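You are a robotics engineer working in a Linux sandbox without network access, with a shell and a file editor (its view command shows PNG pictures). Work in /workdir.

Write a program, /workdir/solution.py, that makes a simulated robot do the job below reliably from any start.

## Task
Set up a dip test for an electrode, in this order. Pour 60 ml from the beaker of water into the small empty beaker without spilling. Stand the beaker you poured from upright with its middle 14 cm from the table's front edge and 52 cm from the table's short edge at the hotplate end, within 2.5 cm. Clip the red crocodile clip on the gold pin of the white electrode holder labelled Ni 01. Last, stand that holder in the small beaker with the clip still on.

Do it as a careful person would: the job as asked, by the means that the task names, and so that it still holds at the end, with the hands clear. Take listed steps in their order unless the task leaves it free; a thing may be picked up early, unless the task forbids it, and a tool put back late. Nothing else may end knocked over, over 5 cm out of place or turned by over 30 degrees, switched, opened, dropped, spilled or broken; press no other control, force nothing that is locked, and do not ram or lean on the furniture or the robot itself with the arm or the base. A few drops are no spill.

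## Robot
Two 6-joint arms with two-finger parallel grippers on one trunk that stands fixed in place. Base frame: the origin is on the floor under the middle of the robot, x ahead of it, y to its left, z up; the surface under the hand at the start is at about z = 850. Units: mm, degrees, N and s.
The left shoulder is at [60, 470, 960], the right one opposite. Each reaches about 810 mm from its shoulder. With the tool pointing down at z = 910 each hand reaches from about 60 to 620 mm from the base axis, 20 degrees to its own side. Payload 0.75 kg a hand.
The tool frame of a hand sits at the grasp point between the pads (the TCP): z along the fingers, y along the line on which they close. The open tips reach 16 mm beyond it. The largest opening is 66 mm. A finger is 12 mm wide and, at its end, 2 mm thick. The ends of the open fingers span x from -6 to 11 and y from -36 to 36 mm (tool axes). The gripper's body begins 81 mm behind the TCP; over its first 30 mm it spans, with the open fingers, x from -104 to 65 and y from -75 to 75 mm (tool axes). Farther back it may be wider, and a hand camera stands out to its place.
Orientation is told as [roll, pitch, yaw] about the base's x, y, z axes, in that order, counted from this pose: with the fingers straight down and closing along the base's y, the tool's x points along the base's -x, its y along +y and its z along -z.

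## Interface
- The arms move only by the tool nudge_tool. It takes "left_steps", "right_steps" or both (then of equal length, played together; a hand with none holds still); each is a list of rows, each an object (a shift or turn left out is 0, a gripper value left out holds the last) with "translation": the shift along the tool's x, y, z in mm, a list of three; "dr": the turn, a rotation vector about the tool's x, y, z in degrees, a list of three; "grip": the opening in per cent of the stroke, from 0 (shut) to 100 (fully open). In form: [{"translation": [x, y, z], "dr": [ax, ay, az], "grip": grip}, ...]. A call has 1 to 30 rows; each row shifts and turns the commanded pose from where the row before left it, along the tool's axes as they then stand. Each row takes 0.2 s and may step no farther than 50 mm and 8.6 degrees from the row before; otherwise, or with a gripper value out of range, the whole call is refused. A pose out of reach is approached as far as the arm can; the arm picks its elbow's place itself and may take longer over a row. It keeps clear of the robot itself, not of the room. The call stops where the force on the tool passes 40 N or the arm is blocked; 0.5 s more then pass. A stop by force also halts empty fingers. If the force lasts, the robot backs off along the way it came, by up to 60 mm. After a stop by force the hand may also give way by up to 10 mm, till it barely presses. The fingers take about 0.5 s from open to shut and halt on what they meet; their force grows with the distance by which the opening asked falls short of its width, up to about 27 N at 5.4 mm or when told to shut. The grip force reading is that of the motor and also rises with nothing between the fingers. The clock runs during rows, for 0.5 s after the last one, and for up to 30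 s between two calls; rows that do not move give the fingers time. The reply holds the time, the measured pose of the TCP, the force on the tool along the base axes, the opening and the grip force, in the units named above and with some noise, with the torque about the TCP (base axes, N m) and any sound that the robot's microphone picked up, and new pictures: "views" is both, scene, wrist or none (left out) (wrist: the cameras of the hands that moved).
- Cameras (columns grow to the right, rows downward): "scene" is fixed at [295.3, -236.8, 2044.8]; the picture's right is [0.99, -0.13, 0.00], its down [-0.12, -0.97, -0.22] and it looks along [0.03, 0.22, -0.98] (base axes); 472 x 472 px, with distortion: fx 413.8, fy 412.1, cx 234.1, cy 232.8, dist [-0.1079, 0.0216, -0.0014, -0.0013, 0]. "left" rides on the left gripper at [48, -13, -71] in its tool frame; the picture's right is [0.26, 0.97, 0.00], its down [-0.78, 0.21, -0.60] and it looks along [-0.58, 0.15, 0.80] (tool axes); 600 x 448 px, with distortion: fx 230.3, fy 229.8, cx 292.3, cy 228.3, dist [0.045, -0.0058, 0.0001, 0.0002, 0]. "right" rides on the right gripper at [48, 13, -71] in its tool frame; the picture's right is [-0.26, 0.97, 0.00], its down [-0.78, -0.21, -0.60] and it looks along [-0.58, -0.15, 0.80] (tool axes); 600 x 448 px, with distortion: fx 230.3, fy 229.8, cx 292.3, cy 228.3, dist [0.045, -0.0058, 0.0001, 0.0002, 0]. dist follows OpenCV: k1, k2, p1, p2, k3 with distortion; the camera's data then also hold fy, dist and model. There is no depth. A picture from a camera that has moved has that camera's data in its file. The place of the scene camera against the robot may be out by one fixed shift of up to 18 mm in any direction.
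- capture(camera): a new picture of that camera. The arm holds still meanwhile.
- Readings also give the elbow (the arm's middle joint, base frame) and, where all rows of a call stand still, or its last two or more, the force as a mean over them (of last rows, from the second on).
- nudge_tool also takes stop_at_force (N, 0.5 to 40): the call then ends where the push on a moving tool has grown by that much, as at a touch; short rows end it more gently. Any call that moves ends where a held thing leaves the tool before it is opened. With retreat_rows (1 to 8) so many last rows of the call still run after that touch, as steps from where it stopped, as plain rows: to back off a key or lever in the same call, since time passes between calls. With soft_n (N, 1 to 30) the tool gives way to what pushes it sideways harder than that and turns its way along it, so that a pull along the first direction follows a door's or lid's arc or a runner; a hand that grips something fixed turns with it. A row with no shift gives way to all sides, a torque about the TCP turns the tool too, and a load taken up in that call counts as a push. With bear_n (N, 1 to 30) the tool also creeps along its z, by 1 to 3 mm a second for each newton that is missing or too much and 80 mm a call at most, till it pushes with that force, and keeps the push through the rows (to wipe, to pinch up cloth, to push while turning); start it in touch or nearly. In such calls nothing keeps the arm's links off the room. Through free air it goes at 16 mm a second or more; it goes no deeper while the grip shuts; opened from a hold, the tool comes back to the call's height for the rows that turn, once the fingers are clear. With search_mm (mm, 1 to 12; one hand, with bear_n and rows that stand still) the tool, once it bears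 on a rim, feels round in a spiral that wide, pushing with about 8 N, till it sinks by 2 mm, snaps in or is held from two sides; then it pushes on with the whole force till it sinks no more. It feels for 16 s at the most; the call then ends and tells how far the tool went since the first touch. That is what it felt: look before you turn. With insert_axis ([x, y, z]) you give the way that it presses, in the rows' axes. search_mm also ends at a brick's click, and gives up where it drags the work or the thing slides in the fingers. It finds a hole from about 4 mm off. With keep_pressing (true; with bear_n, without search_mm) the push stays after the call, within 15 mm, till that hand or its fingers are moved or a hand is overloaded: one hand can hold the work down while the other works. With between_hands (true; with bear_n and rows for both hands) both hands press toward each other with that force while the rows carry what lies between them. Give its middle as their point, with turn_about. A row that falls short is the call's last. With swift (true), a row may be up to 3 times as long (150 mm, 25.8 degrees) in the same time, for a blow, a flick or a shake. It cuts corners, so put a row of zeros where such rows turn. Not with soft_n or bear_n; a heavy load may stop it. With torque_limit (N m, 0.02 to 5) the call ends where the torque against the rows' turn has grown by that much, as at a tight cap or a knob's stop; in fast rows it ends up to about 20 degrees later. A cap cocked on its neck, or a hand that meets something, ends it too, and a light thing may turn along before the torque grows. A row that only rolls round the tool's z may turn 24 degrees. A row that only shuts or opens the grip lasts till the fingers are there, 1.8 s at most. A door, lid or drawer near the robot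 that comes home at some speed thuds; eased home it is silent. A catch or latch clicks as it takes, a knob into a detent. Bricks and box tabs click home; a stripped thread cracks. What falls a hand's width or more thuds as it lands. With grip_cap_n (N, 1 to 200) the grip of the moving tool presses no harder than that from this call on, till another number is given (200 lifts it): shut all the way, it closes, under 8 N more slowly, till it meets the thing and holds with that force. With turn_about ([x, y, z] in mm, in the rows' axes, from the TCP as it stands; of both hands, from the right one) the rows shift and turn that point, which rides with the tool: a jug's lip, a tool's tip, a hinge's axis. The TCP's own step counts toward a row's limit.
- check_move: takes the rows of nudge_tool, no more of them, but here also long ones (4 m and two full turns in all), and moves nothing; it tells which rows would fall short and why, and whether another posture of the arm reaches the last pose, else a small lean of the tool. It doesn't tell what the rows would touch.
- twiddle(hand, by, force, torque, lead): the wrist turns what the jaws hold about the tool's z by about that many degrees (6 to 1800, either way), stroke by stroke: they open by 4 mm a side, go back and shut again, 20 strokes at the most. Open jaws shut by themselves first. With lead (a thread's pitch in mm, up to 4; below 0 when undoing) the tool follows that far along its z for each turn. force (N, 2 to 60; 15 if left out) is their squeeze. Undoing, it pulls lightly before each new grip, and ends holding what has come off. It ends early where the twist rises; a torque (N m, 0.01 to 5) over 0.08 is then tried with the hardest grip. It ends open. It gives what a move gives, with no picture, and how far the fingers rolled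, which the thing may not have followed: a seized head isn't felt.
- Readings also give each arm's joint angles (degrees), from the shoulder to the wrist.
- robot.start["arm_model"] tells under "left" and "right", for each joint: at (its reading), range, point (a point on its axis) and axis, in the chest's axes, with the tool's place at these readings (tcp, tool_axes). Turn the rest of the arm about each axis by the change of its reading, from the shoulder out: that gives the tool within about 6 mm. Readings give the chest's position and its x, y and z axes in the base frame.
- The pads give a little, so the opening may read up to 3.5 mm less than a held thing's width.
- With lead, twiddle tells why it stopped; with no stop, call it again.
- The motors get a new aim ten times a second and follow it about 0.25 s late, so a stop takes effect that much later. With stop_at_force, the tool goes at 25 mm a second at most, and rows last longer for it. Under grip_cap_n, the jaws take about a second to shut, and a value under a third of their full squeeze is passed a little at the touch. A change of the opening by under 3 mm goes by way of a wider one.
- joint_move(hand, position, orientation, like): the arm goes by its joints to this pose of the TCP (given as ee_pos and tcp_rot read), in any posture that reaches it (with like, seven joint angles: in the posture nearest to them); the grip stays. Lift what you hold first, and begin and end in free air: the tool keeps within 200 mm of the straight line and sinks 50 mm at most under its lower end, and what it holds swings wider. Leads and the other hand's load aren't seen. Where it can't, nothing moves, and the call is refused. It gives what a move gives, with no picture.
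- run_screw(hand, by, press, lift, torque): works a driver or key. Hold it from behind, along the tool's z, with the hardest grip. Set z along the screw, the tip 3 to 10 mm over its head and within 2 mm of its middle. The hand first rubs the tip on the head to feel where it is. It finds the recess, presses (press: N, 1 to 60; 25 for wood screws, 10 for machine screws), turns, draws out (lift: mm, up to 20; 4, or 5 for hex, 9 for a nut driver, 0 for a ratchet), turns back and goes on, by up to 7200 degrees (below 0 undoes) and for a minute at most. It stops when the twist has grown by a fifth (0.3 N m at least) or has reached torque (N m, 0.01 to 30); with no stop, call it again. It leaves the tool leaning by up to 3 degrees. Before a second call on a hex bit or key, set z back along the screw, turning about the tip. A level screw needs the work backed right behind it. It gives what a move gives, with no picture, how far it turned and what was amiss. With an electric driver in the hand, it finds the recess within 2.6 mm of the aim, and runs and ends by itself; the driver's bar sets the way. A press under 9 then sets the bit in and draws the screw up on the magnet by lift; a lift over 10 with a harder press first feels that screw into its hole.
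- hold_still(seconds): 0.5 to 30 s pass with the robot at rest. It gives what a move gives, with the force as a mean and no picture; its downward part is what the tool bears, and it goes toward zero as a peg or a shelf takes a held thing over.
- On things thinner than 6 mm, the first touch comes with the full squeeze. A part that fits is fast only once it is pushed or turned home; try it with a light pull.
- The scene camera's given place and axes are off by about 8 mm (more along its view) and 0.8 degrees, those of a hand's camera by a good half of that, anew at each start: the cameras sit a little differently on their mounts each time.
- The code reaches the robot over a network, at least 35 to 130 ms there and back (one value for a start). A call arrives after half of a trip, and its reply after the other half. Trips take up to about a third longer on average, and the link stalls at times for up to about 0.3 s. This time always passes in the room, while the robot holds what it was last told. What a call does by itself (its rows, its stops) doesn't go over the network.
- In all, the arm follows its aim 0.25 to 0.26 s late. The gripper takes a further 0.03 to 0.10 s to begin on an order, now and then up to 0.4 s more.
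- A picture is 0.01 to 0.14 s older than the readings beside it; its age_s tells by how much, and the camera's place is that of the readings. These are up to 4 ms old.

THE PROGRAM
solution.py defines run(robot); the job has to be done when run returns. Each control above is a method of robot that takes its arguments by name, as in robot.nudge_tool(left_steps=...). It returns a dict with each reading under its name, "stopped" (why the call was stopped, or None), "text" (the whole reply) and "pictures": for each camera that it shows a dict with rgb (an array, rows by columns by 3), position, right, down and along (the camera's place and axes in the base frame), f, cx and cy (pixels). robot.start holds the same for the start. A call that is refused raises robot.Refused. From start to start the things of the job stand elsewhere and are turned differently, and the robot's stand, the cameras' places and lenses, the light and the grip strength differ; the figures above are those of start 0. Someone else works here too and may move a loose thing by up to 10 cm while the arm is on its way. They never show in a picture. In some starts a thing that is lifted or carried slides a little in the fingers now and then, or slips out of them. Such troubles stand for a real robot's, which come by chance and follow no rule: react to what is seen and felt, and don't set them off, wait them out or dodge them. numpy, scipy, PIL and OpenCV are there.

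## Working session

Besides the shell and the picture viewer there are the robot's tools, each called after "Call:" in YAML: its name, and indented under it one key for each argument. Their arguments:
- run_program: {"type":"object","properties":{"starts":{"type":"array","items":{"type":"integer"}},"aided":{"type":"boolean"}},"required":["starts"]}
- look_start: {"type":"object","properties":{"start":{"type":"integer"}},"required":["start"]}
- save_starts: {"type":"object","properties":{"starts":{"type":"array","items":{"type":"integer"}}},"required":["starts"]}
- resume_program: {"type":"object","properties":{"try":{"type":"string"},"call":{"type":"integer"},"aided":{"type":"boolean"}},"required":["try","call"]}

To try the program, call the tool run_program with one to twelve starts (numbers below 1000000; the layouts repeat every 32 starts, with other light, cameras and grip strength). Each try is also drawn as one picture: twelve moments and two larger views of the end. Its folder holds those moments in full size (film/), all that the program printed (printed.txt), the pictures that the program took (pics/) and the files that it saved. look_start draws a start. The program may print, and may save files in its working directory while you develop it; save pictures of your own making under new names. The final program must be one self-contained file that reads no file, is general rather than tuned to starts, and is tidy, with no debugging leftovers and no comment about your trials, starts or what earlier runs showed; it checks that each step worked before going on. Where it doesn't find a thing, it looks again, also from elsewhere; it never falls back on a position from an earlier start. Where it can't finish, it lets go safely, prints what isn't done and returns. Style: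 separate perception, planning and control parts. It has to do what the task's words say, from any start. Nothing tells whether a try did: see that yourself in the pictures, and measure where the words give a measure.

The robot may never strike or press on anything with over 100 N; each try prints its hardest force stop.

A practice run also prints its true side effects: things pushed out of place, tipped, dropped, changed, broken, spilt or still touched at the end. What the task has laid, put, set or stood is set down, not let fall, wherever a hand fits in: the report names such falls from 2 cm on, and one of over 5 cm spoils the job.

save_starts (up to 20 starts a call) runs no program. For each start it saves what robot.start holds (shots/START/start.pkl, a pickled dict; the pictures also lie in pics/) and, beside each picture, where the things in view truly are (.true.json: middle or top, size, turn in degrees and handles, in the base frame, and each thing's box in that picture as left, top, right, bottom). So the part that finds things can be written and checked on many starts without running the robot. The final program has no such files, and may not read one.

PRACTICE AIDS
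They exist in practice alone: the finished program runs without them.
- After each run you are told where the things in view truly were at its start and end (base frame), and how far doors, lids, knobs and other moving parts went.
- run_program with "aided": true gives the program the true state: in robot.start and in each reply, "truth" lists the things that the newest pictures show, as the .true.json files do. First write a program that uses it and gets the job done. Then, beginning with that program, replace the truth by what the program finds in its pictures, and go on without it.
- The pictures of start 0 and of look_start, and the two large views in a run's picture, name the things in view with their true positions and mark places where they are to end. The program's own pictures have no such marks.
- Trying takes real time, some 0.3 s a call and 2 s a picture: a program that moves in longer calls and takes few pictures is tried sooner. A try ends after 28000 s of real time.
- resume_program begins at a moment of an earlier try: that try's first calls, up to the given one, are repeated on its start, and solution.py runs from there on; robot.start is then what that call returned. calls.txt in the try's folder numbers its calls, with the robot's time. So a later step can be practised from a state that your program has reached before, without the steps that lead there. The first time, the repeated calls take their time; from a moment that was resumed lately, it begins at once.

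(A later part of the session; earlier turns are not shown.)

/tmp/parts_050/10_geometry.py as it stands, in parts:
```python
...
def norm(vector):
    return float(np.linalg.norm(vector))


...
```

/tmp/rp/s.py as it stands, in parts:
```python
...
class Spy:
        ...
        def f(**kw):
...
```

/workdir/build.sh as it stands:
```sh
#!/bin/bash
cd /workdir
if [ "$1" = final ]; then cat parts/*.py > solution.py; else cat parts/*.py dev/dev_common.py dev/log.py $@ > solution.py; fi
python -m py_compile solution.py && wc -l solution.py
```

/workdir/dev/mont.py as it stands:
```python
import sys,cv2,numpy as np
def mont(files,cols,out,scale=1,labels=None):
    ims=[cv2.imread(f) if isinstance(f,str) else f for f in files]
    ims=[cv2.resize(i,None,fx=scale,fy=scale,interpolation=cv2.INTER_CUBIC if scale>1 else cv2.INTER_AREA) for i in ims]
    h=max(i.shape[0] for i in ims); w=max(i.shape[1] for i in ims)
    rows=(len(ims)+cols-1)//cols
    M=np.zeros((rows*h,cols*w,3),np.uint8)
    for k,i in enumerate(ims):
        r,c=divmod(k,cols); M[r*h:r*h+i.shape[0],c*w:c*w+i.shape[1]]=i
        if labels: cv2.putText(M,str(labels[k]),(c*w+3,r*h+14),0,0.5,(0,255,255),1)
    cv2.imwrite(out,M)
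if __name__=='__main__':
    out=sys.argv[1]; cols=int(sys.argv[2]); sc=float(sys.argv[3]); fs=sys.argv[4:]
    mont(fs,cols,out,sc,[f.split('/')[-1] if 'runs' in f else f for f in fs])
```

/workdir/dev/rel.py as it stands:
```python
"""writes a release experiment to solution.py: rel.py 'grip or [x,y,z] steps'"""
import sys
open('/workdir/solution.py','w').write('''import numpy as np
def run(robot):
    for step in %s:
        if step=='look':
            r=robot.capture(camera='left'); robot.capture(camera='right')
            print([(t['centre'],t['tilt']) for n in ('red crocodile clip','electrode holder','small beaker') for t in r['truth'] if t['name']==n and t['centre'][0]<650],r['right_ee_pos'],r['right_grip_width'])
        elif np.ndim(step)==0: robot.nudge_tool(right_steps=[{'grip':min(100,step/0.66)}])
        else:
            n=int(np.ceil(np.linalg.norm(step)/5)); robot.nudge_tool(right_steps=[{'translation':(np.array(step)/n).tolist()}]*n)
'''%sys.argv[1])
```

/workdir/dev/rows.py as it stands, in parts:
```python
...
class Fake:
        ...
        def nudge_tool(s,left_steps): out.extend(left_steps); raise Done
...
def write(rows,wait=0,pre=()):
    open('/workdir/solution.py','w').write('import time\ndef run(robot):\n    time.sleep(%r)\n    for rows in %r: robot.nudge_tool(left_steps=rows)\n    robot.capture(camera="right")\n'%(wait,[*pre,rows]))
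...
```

Call:
resume_program:
  try: "050_start241"
  call: 233
  aided: true

```text
start 241: the program crashed; ended at 391 s after 5 calls; force stops 0; side effects: holder is still touched; picture: runs/053_start241/film.png
truly, at the start (base frame, mm): rinse beaker middle [503.0, 144.0, 892.0], turned 95.0 degrees; small beaker middle [443.0, -34.0, 886.0], turned 17.0 degrees; optical table front edge top [375.0, 30.0, 850.0], turned -90.0 degrees; red crocodile clip middle [521.0, -221.0, 855.0], turned 0.0 degrees; electrode holder middle [441.0, -140.0, 856.0], turned -90.0 degrees
truly, at the end (base frame, mm): rinse beaker middle [386.0, 128.0, 892.0], turned -116.0 degrees; small beaker middle [443.0, -35.0, 886.0], turned 17.0 degrees; optical table front edge top [375.0, 30.0, 850.0], turned -90.0 degrees; red crocodile clip middle [446.0, -82.0, 971.0], turned -177.0 degrees; electrode holder middle [445.0, -45.0, 907.0], turned 169.0 degrees; paper strip middle [698.0, -68.0, 850.0], its own corners [[668.0, 204.0, 850.0], [669.0, -340.0, 850.0], [727.0, -340.0, 850.0], [726.0, 204.0, 850.0]], 100% lying open; red lead middle [568.0, -322.0, 865.0]; paper strip middle [821.0, -80.0, 850.0], its own corners [[795.0, 192.0, 850.0], [794.0, -352.0, 850.0], [848.0, -352.0, 850.0], [849.0, 192.0, 850.0]], 100% lying open; webcam middle [739.0, -398.0, 909.0], turned -90.0 degrees
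Traceback (most recent call last):
  File "solution.py", line 6, in run
    print([(t['centre'],t['tilt']) for n in ('red crocodile clip','electrode holder','small beaker') for t in r['truth'] if t['name']==n and t['centre'][0]<650],r['right_ee_pos'],r['right_grip_width'])
                                                                                                                                                                 ~^^^^^^^^^^^^^^^^
KeyError: 'right_ee_pos'
```

```bash
cd /workdir && ./build.sh final && cat > dev/relm.py <<'EOF'
import sys,glob; sys.path.insert(0,'/workdir/dev')
from mont import mont; import cv2
d=glob.glob('/workdir/runs/%s*'%sys.argv[1])[0]; n=int(sys.argv[2]); k=int(sys.argv[3]) if len(sys.argv)>3 else n
def crop(f):
    im=cv2.imread(f)
    im=im[90:330,150:390] if 'left' in f else im[60:448,106:494]
    return cv2.resize(cv2.convertScaleAbs(im,alpha=1.9),(380,380),interpolation=cv2.INTER_CUBIC)
F=sorted(glob.glob(d+'/pics/*left.png'))[-n:][:k]+sorted(glob.glob(d+'/pics/*right.png'))[-n:][:k]
mont([crop(f) for f in F],k,'/workdir/view/a.png',1,[f.split('/')[-1][:-4] for f in F])
EOF
python dev/relm.py 053 5 4
```

```text
2267 solution.py
```

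View /workdir/view/a.png

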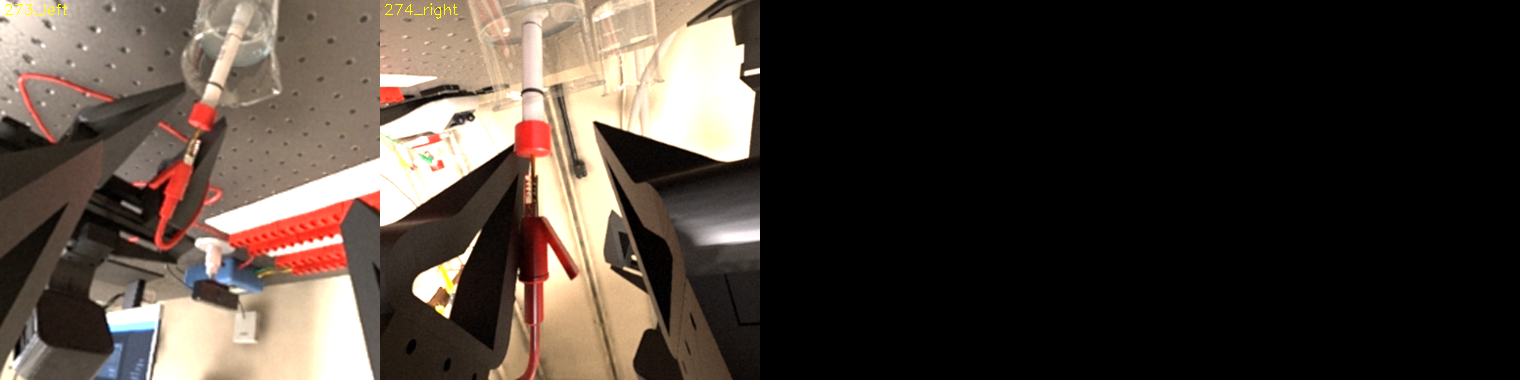

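```bash
cd /workdir && sed -i "s/,r\['right_ee_pos'\],r\['right_grip_width'\])/)/" dev/rel.py && python dev/rel.py "[22,32,32,'look',[0,0,-20],'look',[0,0,-20],'look',[0,0,-35],'look']"
```

```text
(no output)
```

Call:
resume_program:
  try: "050_start241"
  call: 233
  aided: true

```text
start 241: the program ran to its end; ended at 396 s after 14 calls; force stops 0; side effects: none; picture: runs/054_start241/film.png
truly, at the start (base frame, mm): rinse beaker middle [503.0, 144.0, 892.0], turned 95.0 degrees; small beaker middle [443.0, -34.0, 886.0], turned 17.0 degrees; optical table front edge top [375.0, 30.0, 850.0], turned -90.0 degrees; red crocodile clip middle [521.0, -221.0, 855.0], turned 0.0 degrees; electrode holder middle [441.0, -140.0, 856.0], turned -90.0 degrees
truly, at the end (base frame, mm): rinse beaker middle [386.0, 128.0, 892.0], turned -116.0 degrees; small beaker middle [443.0, -35.0, 886.0], turned 17.0 degrees; optical table front edge top [375.0, 30.0, 850.0], turned -90.0 degrees; red crocodile clip middle [444.0, -82.0, 971.0], turned -178.0 degrees; electrode holder middle [444.0, -46.0, 907.0], turned 169.0 degrees; red lead middle [568.0, -322.0, 865.0]; paper strip middle [698.0, -68.0, 850.0], its own corners [[668.0, 204.0, 850.0], [669.0, -340.0, 850.0], [727.0, -340.0, 850.0], [726.0, 204.0, 850.0]], 100% lying open; paper strip middle [821.0, -80.0, 850.0], its own corners [[795.0, 192.0, 850.0], [794.0, -352.0, 850.0], [848.0, -352.0, 850.0], [849.0, 192.0, 850.0]], 100% lying open; webcam middle [739.0, -398.0, 909.0], turned -90.0 degrees
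[([446.0, -82.0, 971.0], 30), ([445.0, -45.0, 907.0], 30), ([443.0, -35.0, 886.0], 0)]
[([444.0, -82.0, 971.0], 30), ([444.0, -46.0, 907.0], 30), ([443.0, -35.0, 886.0], 0)]
[([444.0, -82.0, 971.0], 30), ([444.0, -46.0, 907.0], 30), ([443.0, -35.0, 886.0], 0)]
[([444.0, -82.0, 971.0], 30), ([444.0, -46.0, 907.0], 30), ([443.0, -35.0, 886.0], 0)]
```

```bash
cd /workdir && python dev/rel.py "[22,32,48,66,66,'look',[0,0,-20],'look',[0,0,-20],'look',[0,0,-35],'look']"
```

```text
(no output)
```

Call:
resume_program:
  try: "050_start241"
  call: 233
  aided: true

```text
start 241: the program ran to its end; ended at 398 s after 16 calls; force stops 0; side effects: none; picture: runs/055_start241/film.png
truly, at the start (base frame, mm): rinse beaker middle [503.0, 144.0, 892.0], turned 95.0 degrees; small beaker middle [443.0, -34.0, 886.0], turned 17.0 degrees; optical table front edge top [375.0, 30.0, 850.0], turned -90.0 degrees; red crocodile clip middle [521.0, -221.0, 855.0], turned 0.0 degrees; electrode holder middle [441.0, -140.0, 856.0], turned -90.0 degrees
truly, at the end (base frame, mm): rinse beaker middle [386.0, 128.0, 892.0], turned -116.0 degrees; small beaker middle [443.0, -35.0, 886.0], turned 17.0 degrees; optical table front edge top [375.0, 30.0, 850.0], turned -90.0 degrees; red crocodile clip middle [464.0, -73.0, 972.0], turned 171.0 degrees; electrode holder middle [450.0, -43.0, 906.0], turned 156.0 degrees; red lead middle [570.0, -322.0, 865.0]; paper strip middle [698.0, -68.0, 850.0], its own corners [[668.0, 204.0, 850.0], [669.0, -340.0, 850.0], [727.0, -340.0, 850.0], [726.0, 204.0, 850.0]], 100% lying open; paper strip middle [821.0, -80.0, 850.0], its own corners [[795.0, 192.0, 850.0], [794.0, -352.0, 850.0], [848.0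, -352.0, 850.0], [849.0, 192.0, 850.0]], 100% lying open; webcam middle [739.0, -398.0, 909.0], turned -90.0 degrees
[([464.0, -73.0, 972.0], 30), ([450.0, -43.0, 906.0], 30), ([443.0, -35.0, 886.0], 0)]
[([464.0, -73.0, 972.0], 30), ([450.0, -43.0, 906.0], 30), ([443.0, -35.0, 886.0], 0)]
[([464.0, -73.0, 972.0], 30), ([450.0, -43.0, 906.0], 30), ([443.0, -35.0, 886.0], 0)]
[([464.0, -73.0, 972.0], 30), ([450.0, -43.0, 906.0], 30), ([443.0, -35.0, 886.0], 0)]
```

```bash
cd /workdir && ./build.sh final && python dev/relm.py 054 4 && cp view/a.png view/b.png && python dev/relm.py 055 4 && python -c "
import cv2,numpy as np
cv2.imwrite('view/a.png',cv2.resize(np.vstack([cv2.imread('view/b.png'),cv2.imread('view/a.png')]),None,fx=0.85,fy=0.85,interpolation=cv2.INTER_AREA))"
```

```text
2267 solution.py
```

View /workdir/view/a.png

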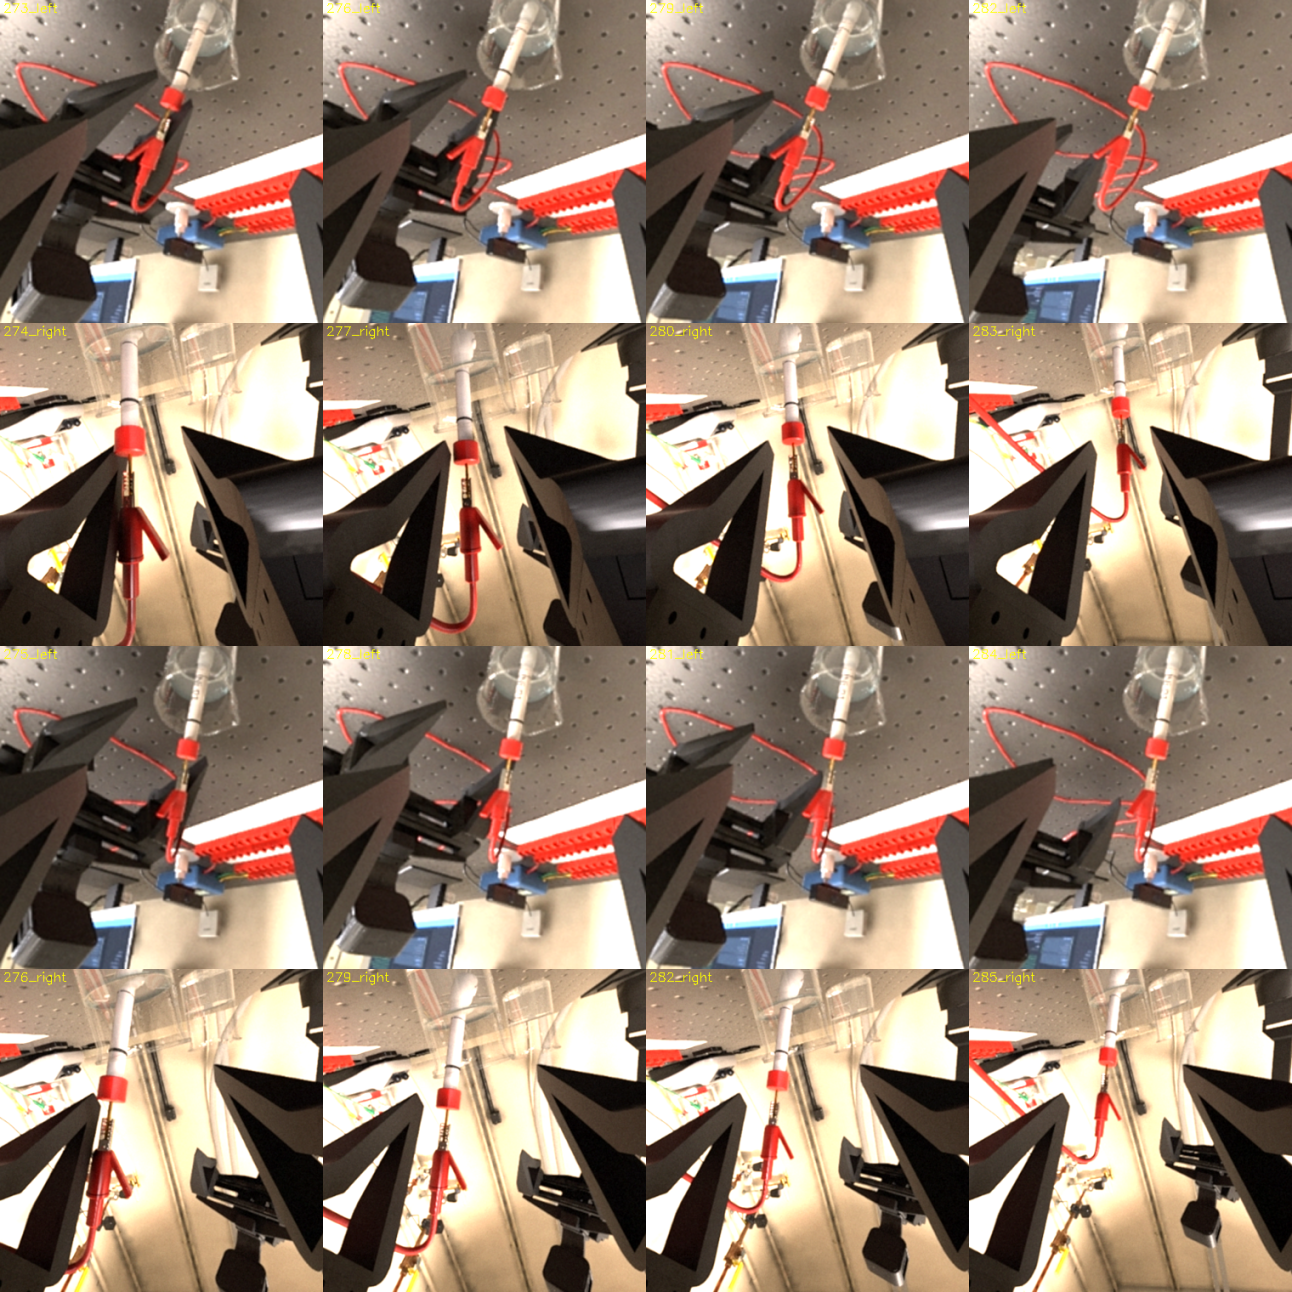

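```bash
cd /workdir && python - <<'EOF'
s=open('dev/rel.py').read()
s=s.replace("        else:\n","""        elif len(step)==5:
            n=int(np.ceil(np.linalg.norm(step[:3])/6)); robot.nudge_tool(right_steps=[{'translation':(np.array(step[:3])/n).tolist(),'grip':min(100,g/0.66)} for g in np.linspace(step[3],step[4],n+1)[1:]])
        else:
""")
open('dev/rel.py','w').write(s)
EOF
python dev/rel.py "[22,32,32,[3,9,-75],'look']"
```

```text
(no output)
```

Call:
resume_program:
  try: "050_start241"
  call: 233
  aided: true

```text
start 241: the program ran to its end; ended at 395 s after 6 calls; force stops 0; side effects: none; picture: runs/056_start241/film.png
truly, at the start (base frame, mm): rinse beaker middle [503.0, 144.0, 892.0], turned 95.0 degrees; small beaker middle [443.0, -34.0, 886.0], turned 17.0 degrees; optical table front edge top [375.0, 30.0, 850.0], turned -90.0 degrees; red crocodile clip middle [521.0, -221.0, 855.0], turned 0.0 degrees; electrode holder middle [441.0, -140.0, 856.0], turned -90.0 degrees
truly, at the end (base frame, mm): rinse beaker middle [386.0, 128.0, 892.0], turned -116.0 degrees; small beaker middle [443.0, -35.0, 886.0], turned 17.0 degrees; optical table front edge top [375.0, 30.0, 850.0], turned -90.0 degrees; red crocodile clip middle [442.0, -83.0, 971.0], turned 179.0 degrees; electrode holder middle [443.0, -46.0, 907.0], turned 166.0 degrees; red lead middle [567.0, -323.0, 865.0]; paper strip middle [698.0, -68.0, 850.0], its own corners [[668.0, 204.0, 850.0], [669.0, -340.0, 850.0], [727.0, -340.0, 850.0], [726.0, 204.0, 850.0]], 100% lying open; webcam middle [739.0, -398.0, 909.0], turned -90.0 degrees; paper strip middle [821.0, -80.0, 850.0], its own corners [[795.0, 192.0, 850.0], [794.0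, -352.0, 850.0], [848.0, -352.0, 850.0], [849.0, 192.0, 850.0]], 100% lying open
[([442.0, -83.0, 971.0], 30), ([443.0, -46.0, 907.0], 30), ([443.0, -35.0, 886.0], 0)]
```

```bash
cd /workdir && python dev/rel.py "[22,32,32,[3,9,-75,32,66],'look']"
```

```text
(no output)
```

Call:
resume_program:
  try: "050_start241"
  call: 233
  aided: true

```text
start 241: the program ran to its end; ended at 394 s after 6 calls; force stops 0; side effects: none; picture: runs/057_start241/film.png
truly, at the start (base frame, mm): rinse beaker middle [503.0, 144.0, 892.0], turned 95.0 degrees; small beaker middle [443.0, -34.0, 886.0], turned 17.0 degrees; optical table front edge top [375.0, 30.0, 850.0], turned -90.0 degrees; red crocodile clip middle [521.0, -221.0, 855.0], turned 0.0 degrees; electrode holder middle [441.0, -140.0, 856.0], turned -90.0 degrees
truly, at the end (base frame, mm): rinse beaker middle [386.0, 128.0, 892.0], turned -116.0 degrees; small beaker middle [443.0, -35.0, 886.0], turned 17.0 degrees; optical table front edge top [375.0, 30.0, 850.0], turned -90.0 degrees; red crocodile clip middle [446.0, -82.0, 971.0], turned -179.0 degrees; electrode holder middle [445.0, -45.0, 907.0], turned 168.0 degrees; red lead middle [568.0, -322.0, 865.0]; paper strip middle [698.0, -68.0, 850.0], its own corners [[668.0, 204.0, 850.0], [669.0, -340.0, 850.0], [727.0, -340.0, 850.0], [726.0, 204.0, 850.0]], 100% lying open; webcam middle [739.0, -398.0, 909.0], turned -90.0 degrees; paper strip middle [821.0, -80.0, 850.0], its own corners [[795.0, 192.0, 850.0], [794.0, -352.0, 850.0], [848.0, -352.0, 850.0], [849.0, 192.0, 850.0]], 100% lying open
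[([446.0, -82.0, 971.0], 30), ([445.0, -45.0, 907.0], 30), ([443.0, -35.0, 886.0], 0)]
```

```bash
cd /workdir && ./build.sh final
```

```text
2267 solution.py
```

```bash
cd /workdir && ./build.sh final && diff solution.py /tmp/solution_050.py && echo same; cat parts/77_electrode.py
```

```text
2267 solution.py
same


# ---- the work with the electrode

class ElectrodeWork:
    """The right hand clips the lead on and stands the holder; the left hand watches the small beaker."""

    CLIP_WIDTHS, HOLDER_WIDTHS = (15.0, 27.0), (6.0, 17.0)

    def __init__(self, bench):
        self.bench, self.arm, self.watcher = bench, bench.right, bench.left
        self.grasped_at, self.way_back = None, []
        self.clipped = False

    def space(self):
        return self.bench.space(self.arm, CLIP_OPENING)

    def locate_holder(self):
        """Find the lying holder and see whether the clip is on its pin. Returns its pose."""
        self.arm.grip(STROKE)
        holder = self.bench.locate(self.arm, HOLDER).pose
        view = self.bench.look_at(self.arm, holder.apply([PIN_TIP - 10, 0, 0]), (145, 180, 220))
        self.clipped = is_clipped([view], holder)
        return holder

    def clip_on(self):
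        arm, bench = self.arm, self.bench
        bench.rest(arm)
        bench.watch(self.watcher)
        for _ in range(3):
            holder = self.locate_holder()
            if self.clipped:
                return
            clip = bench.locate(arm, CLIP)
            small, space = bench.watched_small(self.watcher), self.space()

            def plan_at(place):
                return plan_holder(space, arm.q, place, small) and plan_clipping(space, arm.q, clip.pose, place)

            plan = plan_at(holder)
            if plan:
                break
            self.draw_holder(*required(plan_room(space, arm.q, holder, clip.pose, small, plan_at), "make room for the clip"))
        route, lean = required(plan, "take the clip to the pin")
        arm.swing(route)
        self.pick_up(CLIP, lambda pose: clip_grasp(pose, lean), CLIP_OPENING, self.CLIP_WIDTHS)
        self.push_on()
        self.let_go(CLIP_OPENING)
        self.locate_holder()
        if not self.clipped:
            raise Failure("the clip isn't on the pin")

    def pick_up(self, kind, grasp_of, opening, widths):
        """Come down on a lying thing, aiming anew on the way, and shut the fingers on it."""
        arm, thing = self.arm, self.bench.things[kind]
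        arm.grip(opening)
        self.bench.check_small(self.watcher.look())
        for height, reach in ((45.0, 5.0), (14.0, 3.0)):
            thing = self.seen_again(thing, reach)
            arm.move(grasp_of(thing.pose).shifted(height * UP), speed=50)
        thing = self.seen_again(thing, 2.0)
        self.grasped_at = grasp_of(thing.pose)
        arm.settle(self.grasped_at.shifted(14 * UP), 0.7)
        arm.move(self.grasped_at, speed=20)
        arm.settle(self.grasped_at, 0.8, tries=3)
        arm.grasp(kind, thing.pose, widths)

    def seen_again(self, thing, reach, view=None):
        thing = thing.refitted([view or self.arm.look()], reach)
        if thing.score < 0.2:
            raise Failure(f"the {thing.kind.name} isn't where it was")
        self.bench.things[thing.kind] = thing
        return thing

    def draw_holder(self, route, grasp, end):
        """Draw the lying holder along the table."""
        hold = self.bench.things[HOLDER].pose.inverse() @ grasp
        self.arm.swing(route)
        self.pick_up(HOLDER, lambda pose: pose @ hold, HOLDER_OPENING, self.HOLDER_WIDTHS)
        self.arm.move(self.grasped_at.shifted(3 * UP), end.shifted(3 * UP), end, speed=25, turn_speed=20)
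        self.let_go(HOLDER_OPENING)

    def let_go(self, opening):
        arm = self.arm
        self.bench.things[arm.load] = Lying(arm.load, arm.load.laid(arm.pose @ arm.held))
        arm.release(opening)
        self.bench.withdraw(arm)

    def aim_clip(self, holder_reach):
        """Measure the clip in the hand and the holder on the table in one picture. Returns the holder's pose."""
        arm = self.arm
        view = arm.look()
        clip, score = fit_outline([view], CLIP, arm.pose @ arm.held, LYING, 12.0, Pose(arm.pose.pos, np.eye(3)))
        if score < 0.2 or not arm.holds():
            raise Failure("the clip has slipped in the fingers")
        arm.held = arm.pose.inverse() @ clip
        CLIP.hide(view, clip)
        return self.seen_again(self.bench.things[HOLDER], holder_reach, view).pose

    def push_on(self):
        """Take the clip to the pin and push it on until it snaps. Short steps one way keep the joints' play taken up."""
        arm = self.arm
        low = replace(touching(self.space()), hand=hand_points(CLIP_OPENING - 8))
        ready = before_pin(self.bench.things[HOLDER].pose, arm.held, PIN_GAP)
        arm.swing(required(low_way(low, arm.q, ready.shifted(8 * UP), 14.0), "take the clip to the pin"), speed=60, turn_speed=25)
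        for aside, first_reach in ((0.0, 6.0), (0.9, 15.0), (-0.9, 15.0)):
            for gap, reach in ((PIN_GAP, first_reach), (PIN_GAP - 3, 3.0), (PIN_GAP - 6, 2.0)):
                holder = self.aim_clip(reach)
                holder = holder.shifted(aside * holder.rot[:, 1])
                arm.move(before_pin(holder, arm.held, gap), speed=15, turn_speed=15)
            arm.heard = ""
            for gap in np.arange(PIN_GAP - 9, -17.0, -3.0):
                arm.move(before_pin(holder, arm.held, gap), speed=8)
                if "snap" in arm.heard:
                    return
            arm.move(before_pin(holder, arm.held, PIN_GAP + 2), speed=12)
        raise Failure("the clip doesn't take on the pin")

    def dip(self):
        arm, bench = self.arm, self.bench
        if bench.floor == Bench.OVER_HOLDER and self.holder_stands():
            return
        if not self.clipped:
            self.clip_on()
        for _ in range(3):
            holder, small, space = bench.things[HOLDER].pose, bench.watched_small(self.watcher), self.space()

            def plan_at(place):
                return plan_holder(space, arm.q, place, small)

            plan = plan_at(holder)
            if plan:
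                break
            self.draw_holder(*required(plan_room(space, arm.q, holder, None, small, plan_at), "make room for the holder"))
            self.locate_holder()
        route, lean, azimuth, postures = required(plan, "take the holder to the small beaker")
        arm.swing(route)
        bench.watch(self.watcher, postures, azimuth + 60)
        self.pick_up(HOLDER, lambda pose: holder_grasp(pose, lean), HOLDER_OPENING, self.HOLDER_WIDTHS)
        arm.held = arm.held.shifted(-arm.held.pos * [0, 1, 0])
        arm.move(arm.pose.shifted(HOVER * UP), speed=50)
        self.stand_in(self.carry_to_beaker())
        if not self.holder_stands():
            raise Failure("the holder doesn't stand in the small beaker with the clip on")

    def carry_to_beaker(self):
        """Bring the holder upright over the small beaker and measure how it hangs. Returns the poses of the dip."""
        arm, small = self.arm, self.bench.things[SMALL_BEAKER]
        route, azimuth, tilt = required(plan_dip(self.space(), arm.q, arm.held, small), "stand the holder")
        self.way_back, self.bench.floor = [arm.q], Bench.OVER_HOLDER
        arm.swing(route, speed=90, turn_speed=25)
        self.way_back = route[::-1] + self.way_back
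        views = [arm.look(), self.watcher.look()]
        self.bench.check_small(views[1])
        held, score = hold_seen(views, HOLDER, arm.pose, arm.held, 1.0, 9.0)
        if score < 0.12 or not arm.holds():
            raise Failure("the holder has slipped in the fingers")
        arm.held = held
        return dip_poses(held, small, azimuth, tilt)

    def stand_in(self, poses):
        arm = self.arm
        over, down, away = poses
        arm.move(over, speed=30, turn_speed=15)
        arm.move(down.shifted(10 * UP), speed=30)
        arm.settle(down.shifted(10 * UP))
        arm.move(down, speed=10)
        arm.release(22.0, HOLDER_OPENING)
        self.way_back = []
        arm.move(away, speed=30)
        self.bench.withdraw(arm)

    def holder_stands(self):
        """Whether both hands see the holder standing in the small beaker with the clip on its pin."""
        bench, small = self.bench, self.bench.things[SMALL_BEAKER]
        self.arm.grip(STROKE)
        views = [bench.look_at(self.arm, small.top, (220, 260, 300), 45.0, -90.0), self.watcher.look()]
        holder, score = holder_in_beaker(views, small)
        if score < 0.1:
            bench.floor = Bench.OVER_BEAKERS
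            return False
        if not is_clipped(views, holder):
            raise Failure("the clip isn't on the standing holder's pin")
        return True

    def put_down(self):
        """After a failure, lay down what the hand holds."""
        arm, self.clipped = self.arm, False
        if arm.load and arm.opening > 0.7:
            while self.way_back:
                arm.swing([self.way_back.pop(0)], speed=60, turn_speed=25)
            if arm.pose.pos[2] > TABLE_Z + 50:
                down = laying_pose(self.space(), arm.q, arm.held, self.grasped_at)
                arm.move(down.shifted(HOVER * UP), down, speed=40)
            else:
                arm.move(replace(arm.pose, pos=at_height(arm.pose.pos, self.grasped_at.pos[2] - TABLE_Z + 0.5)), speed=25)
        if arm.load:
            self.way_back = []
            self.let_go(CLIP_OPENING)
```

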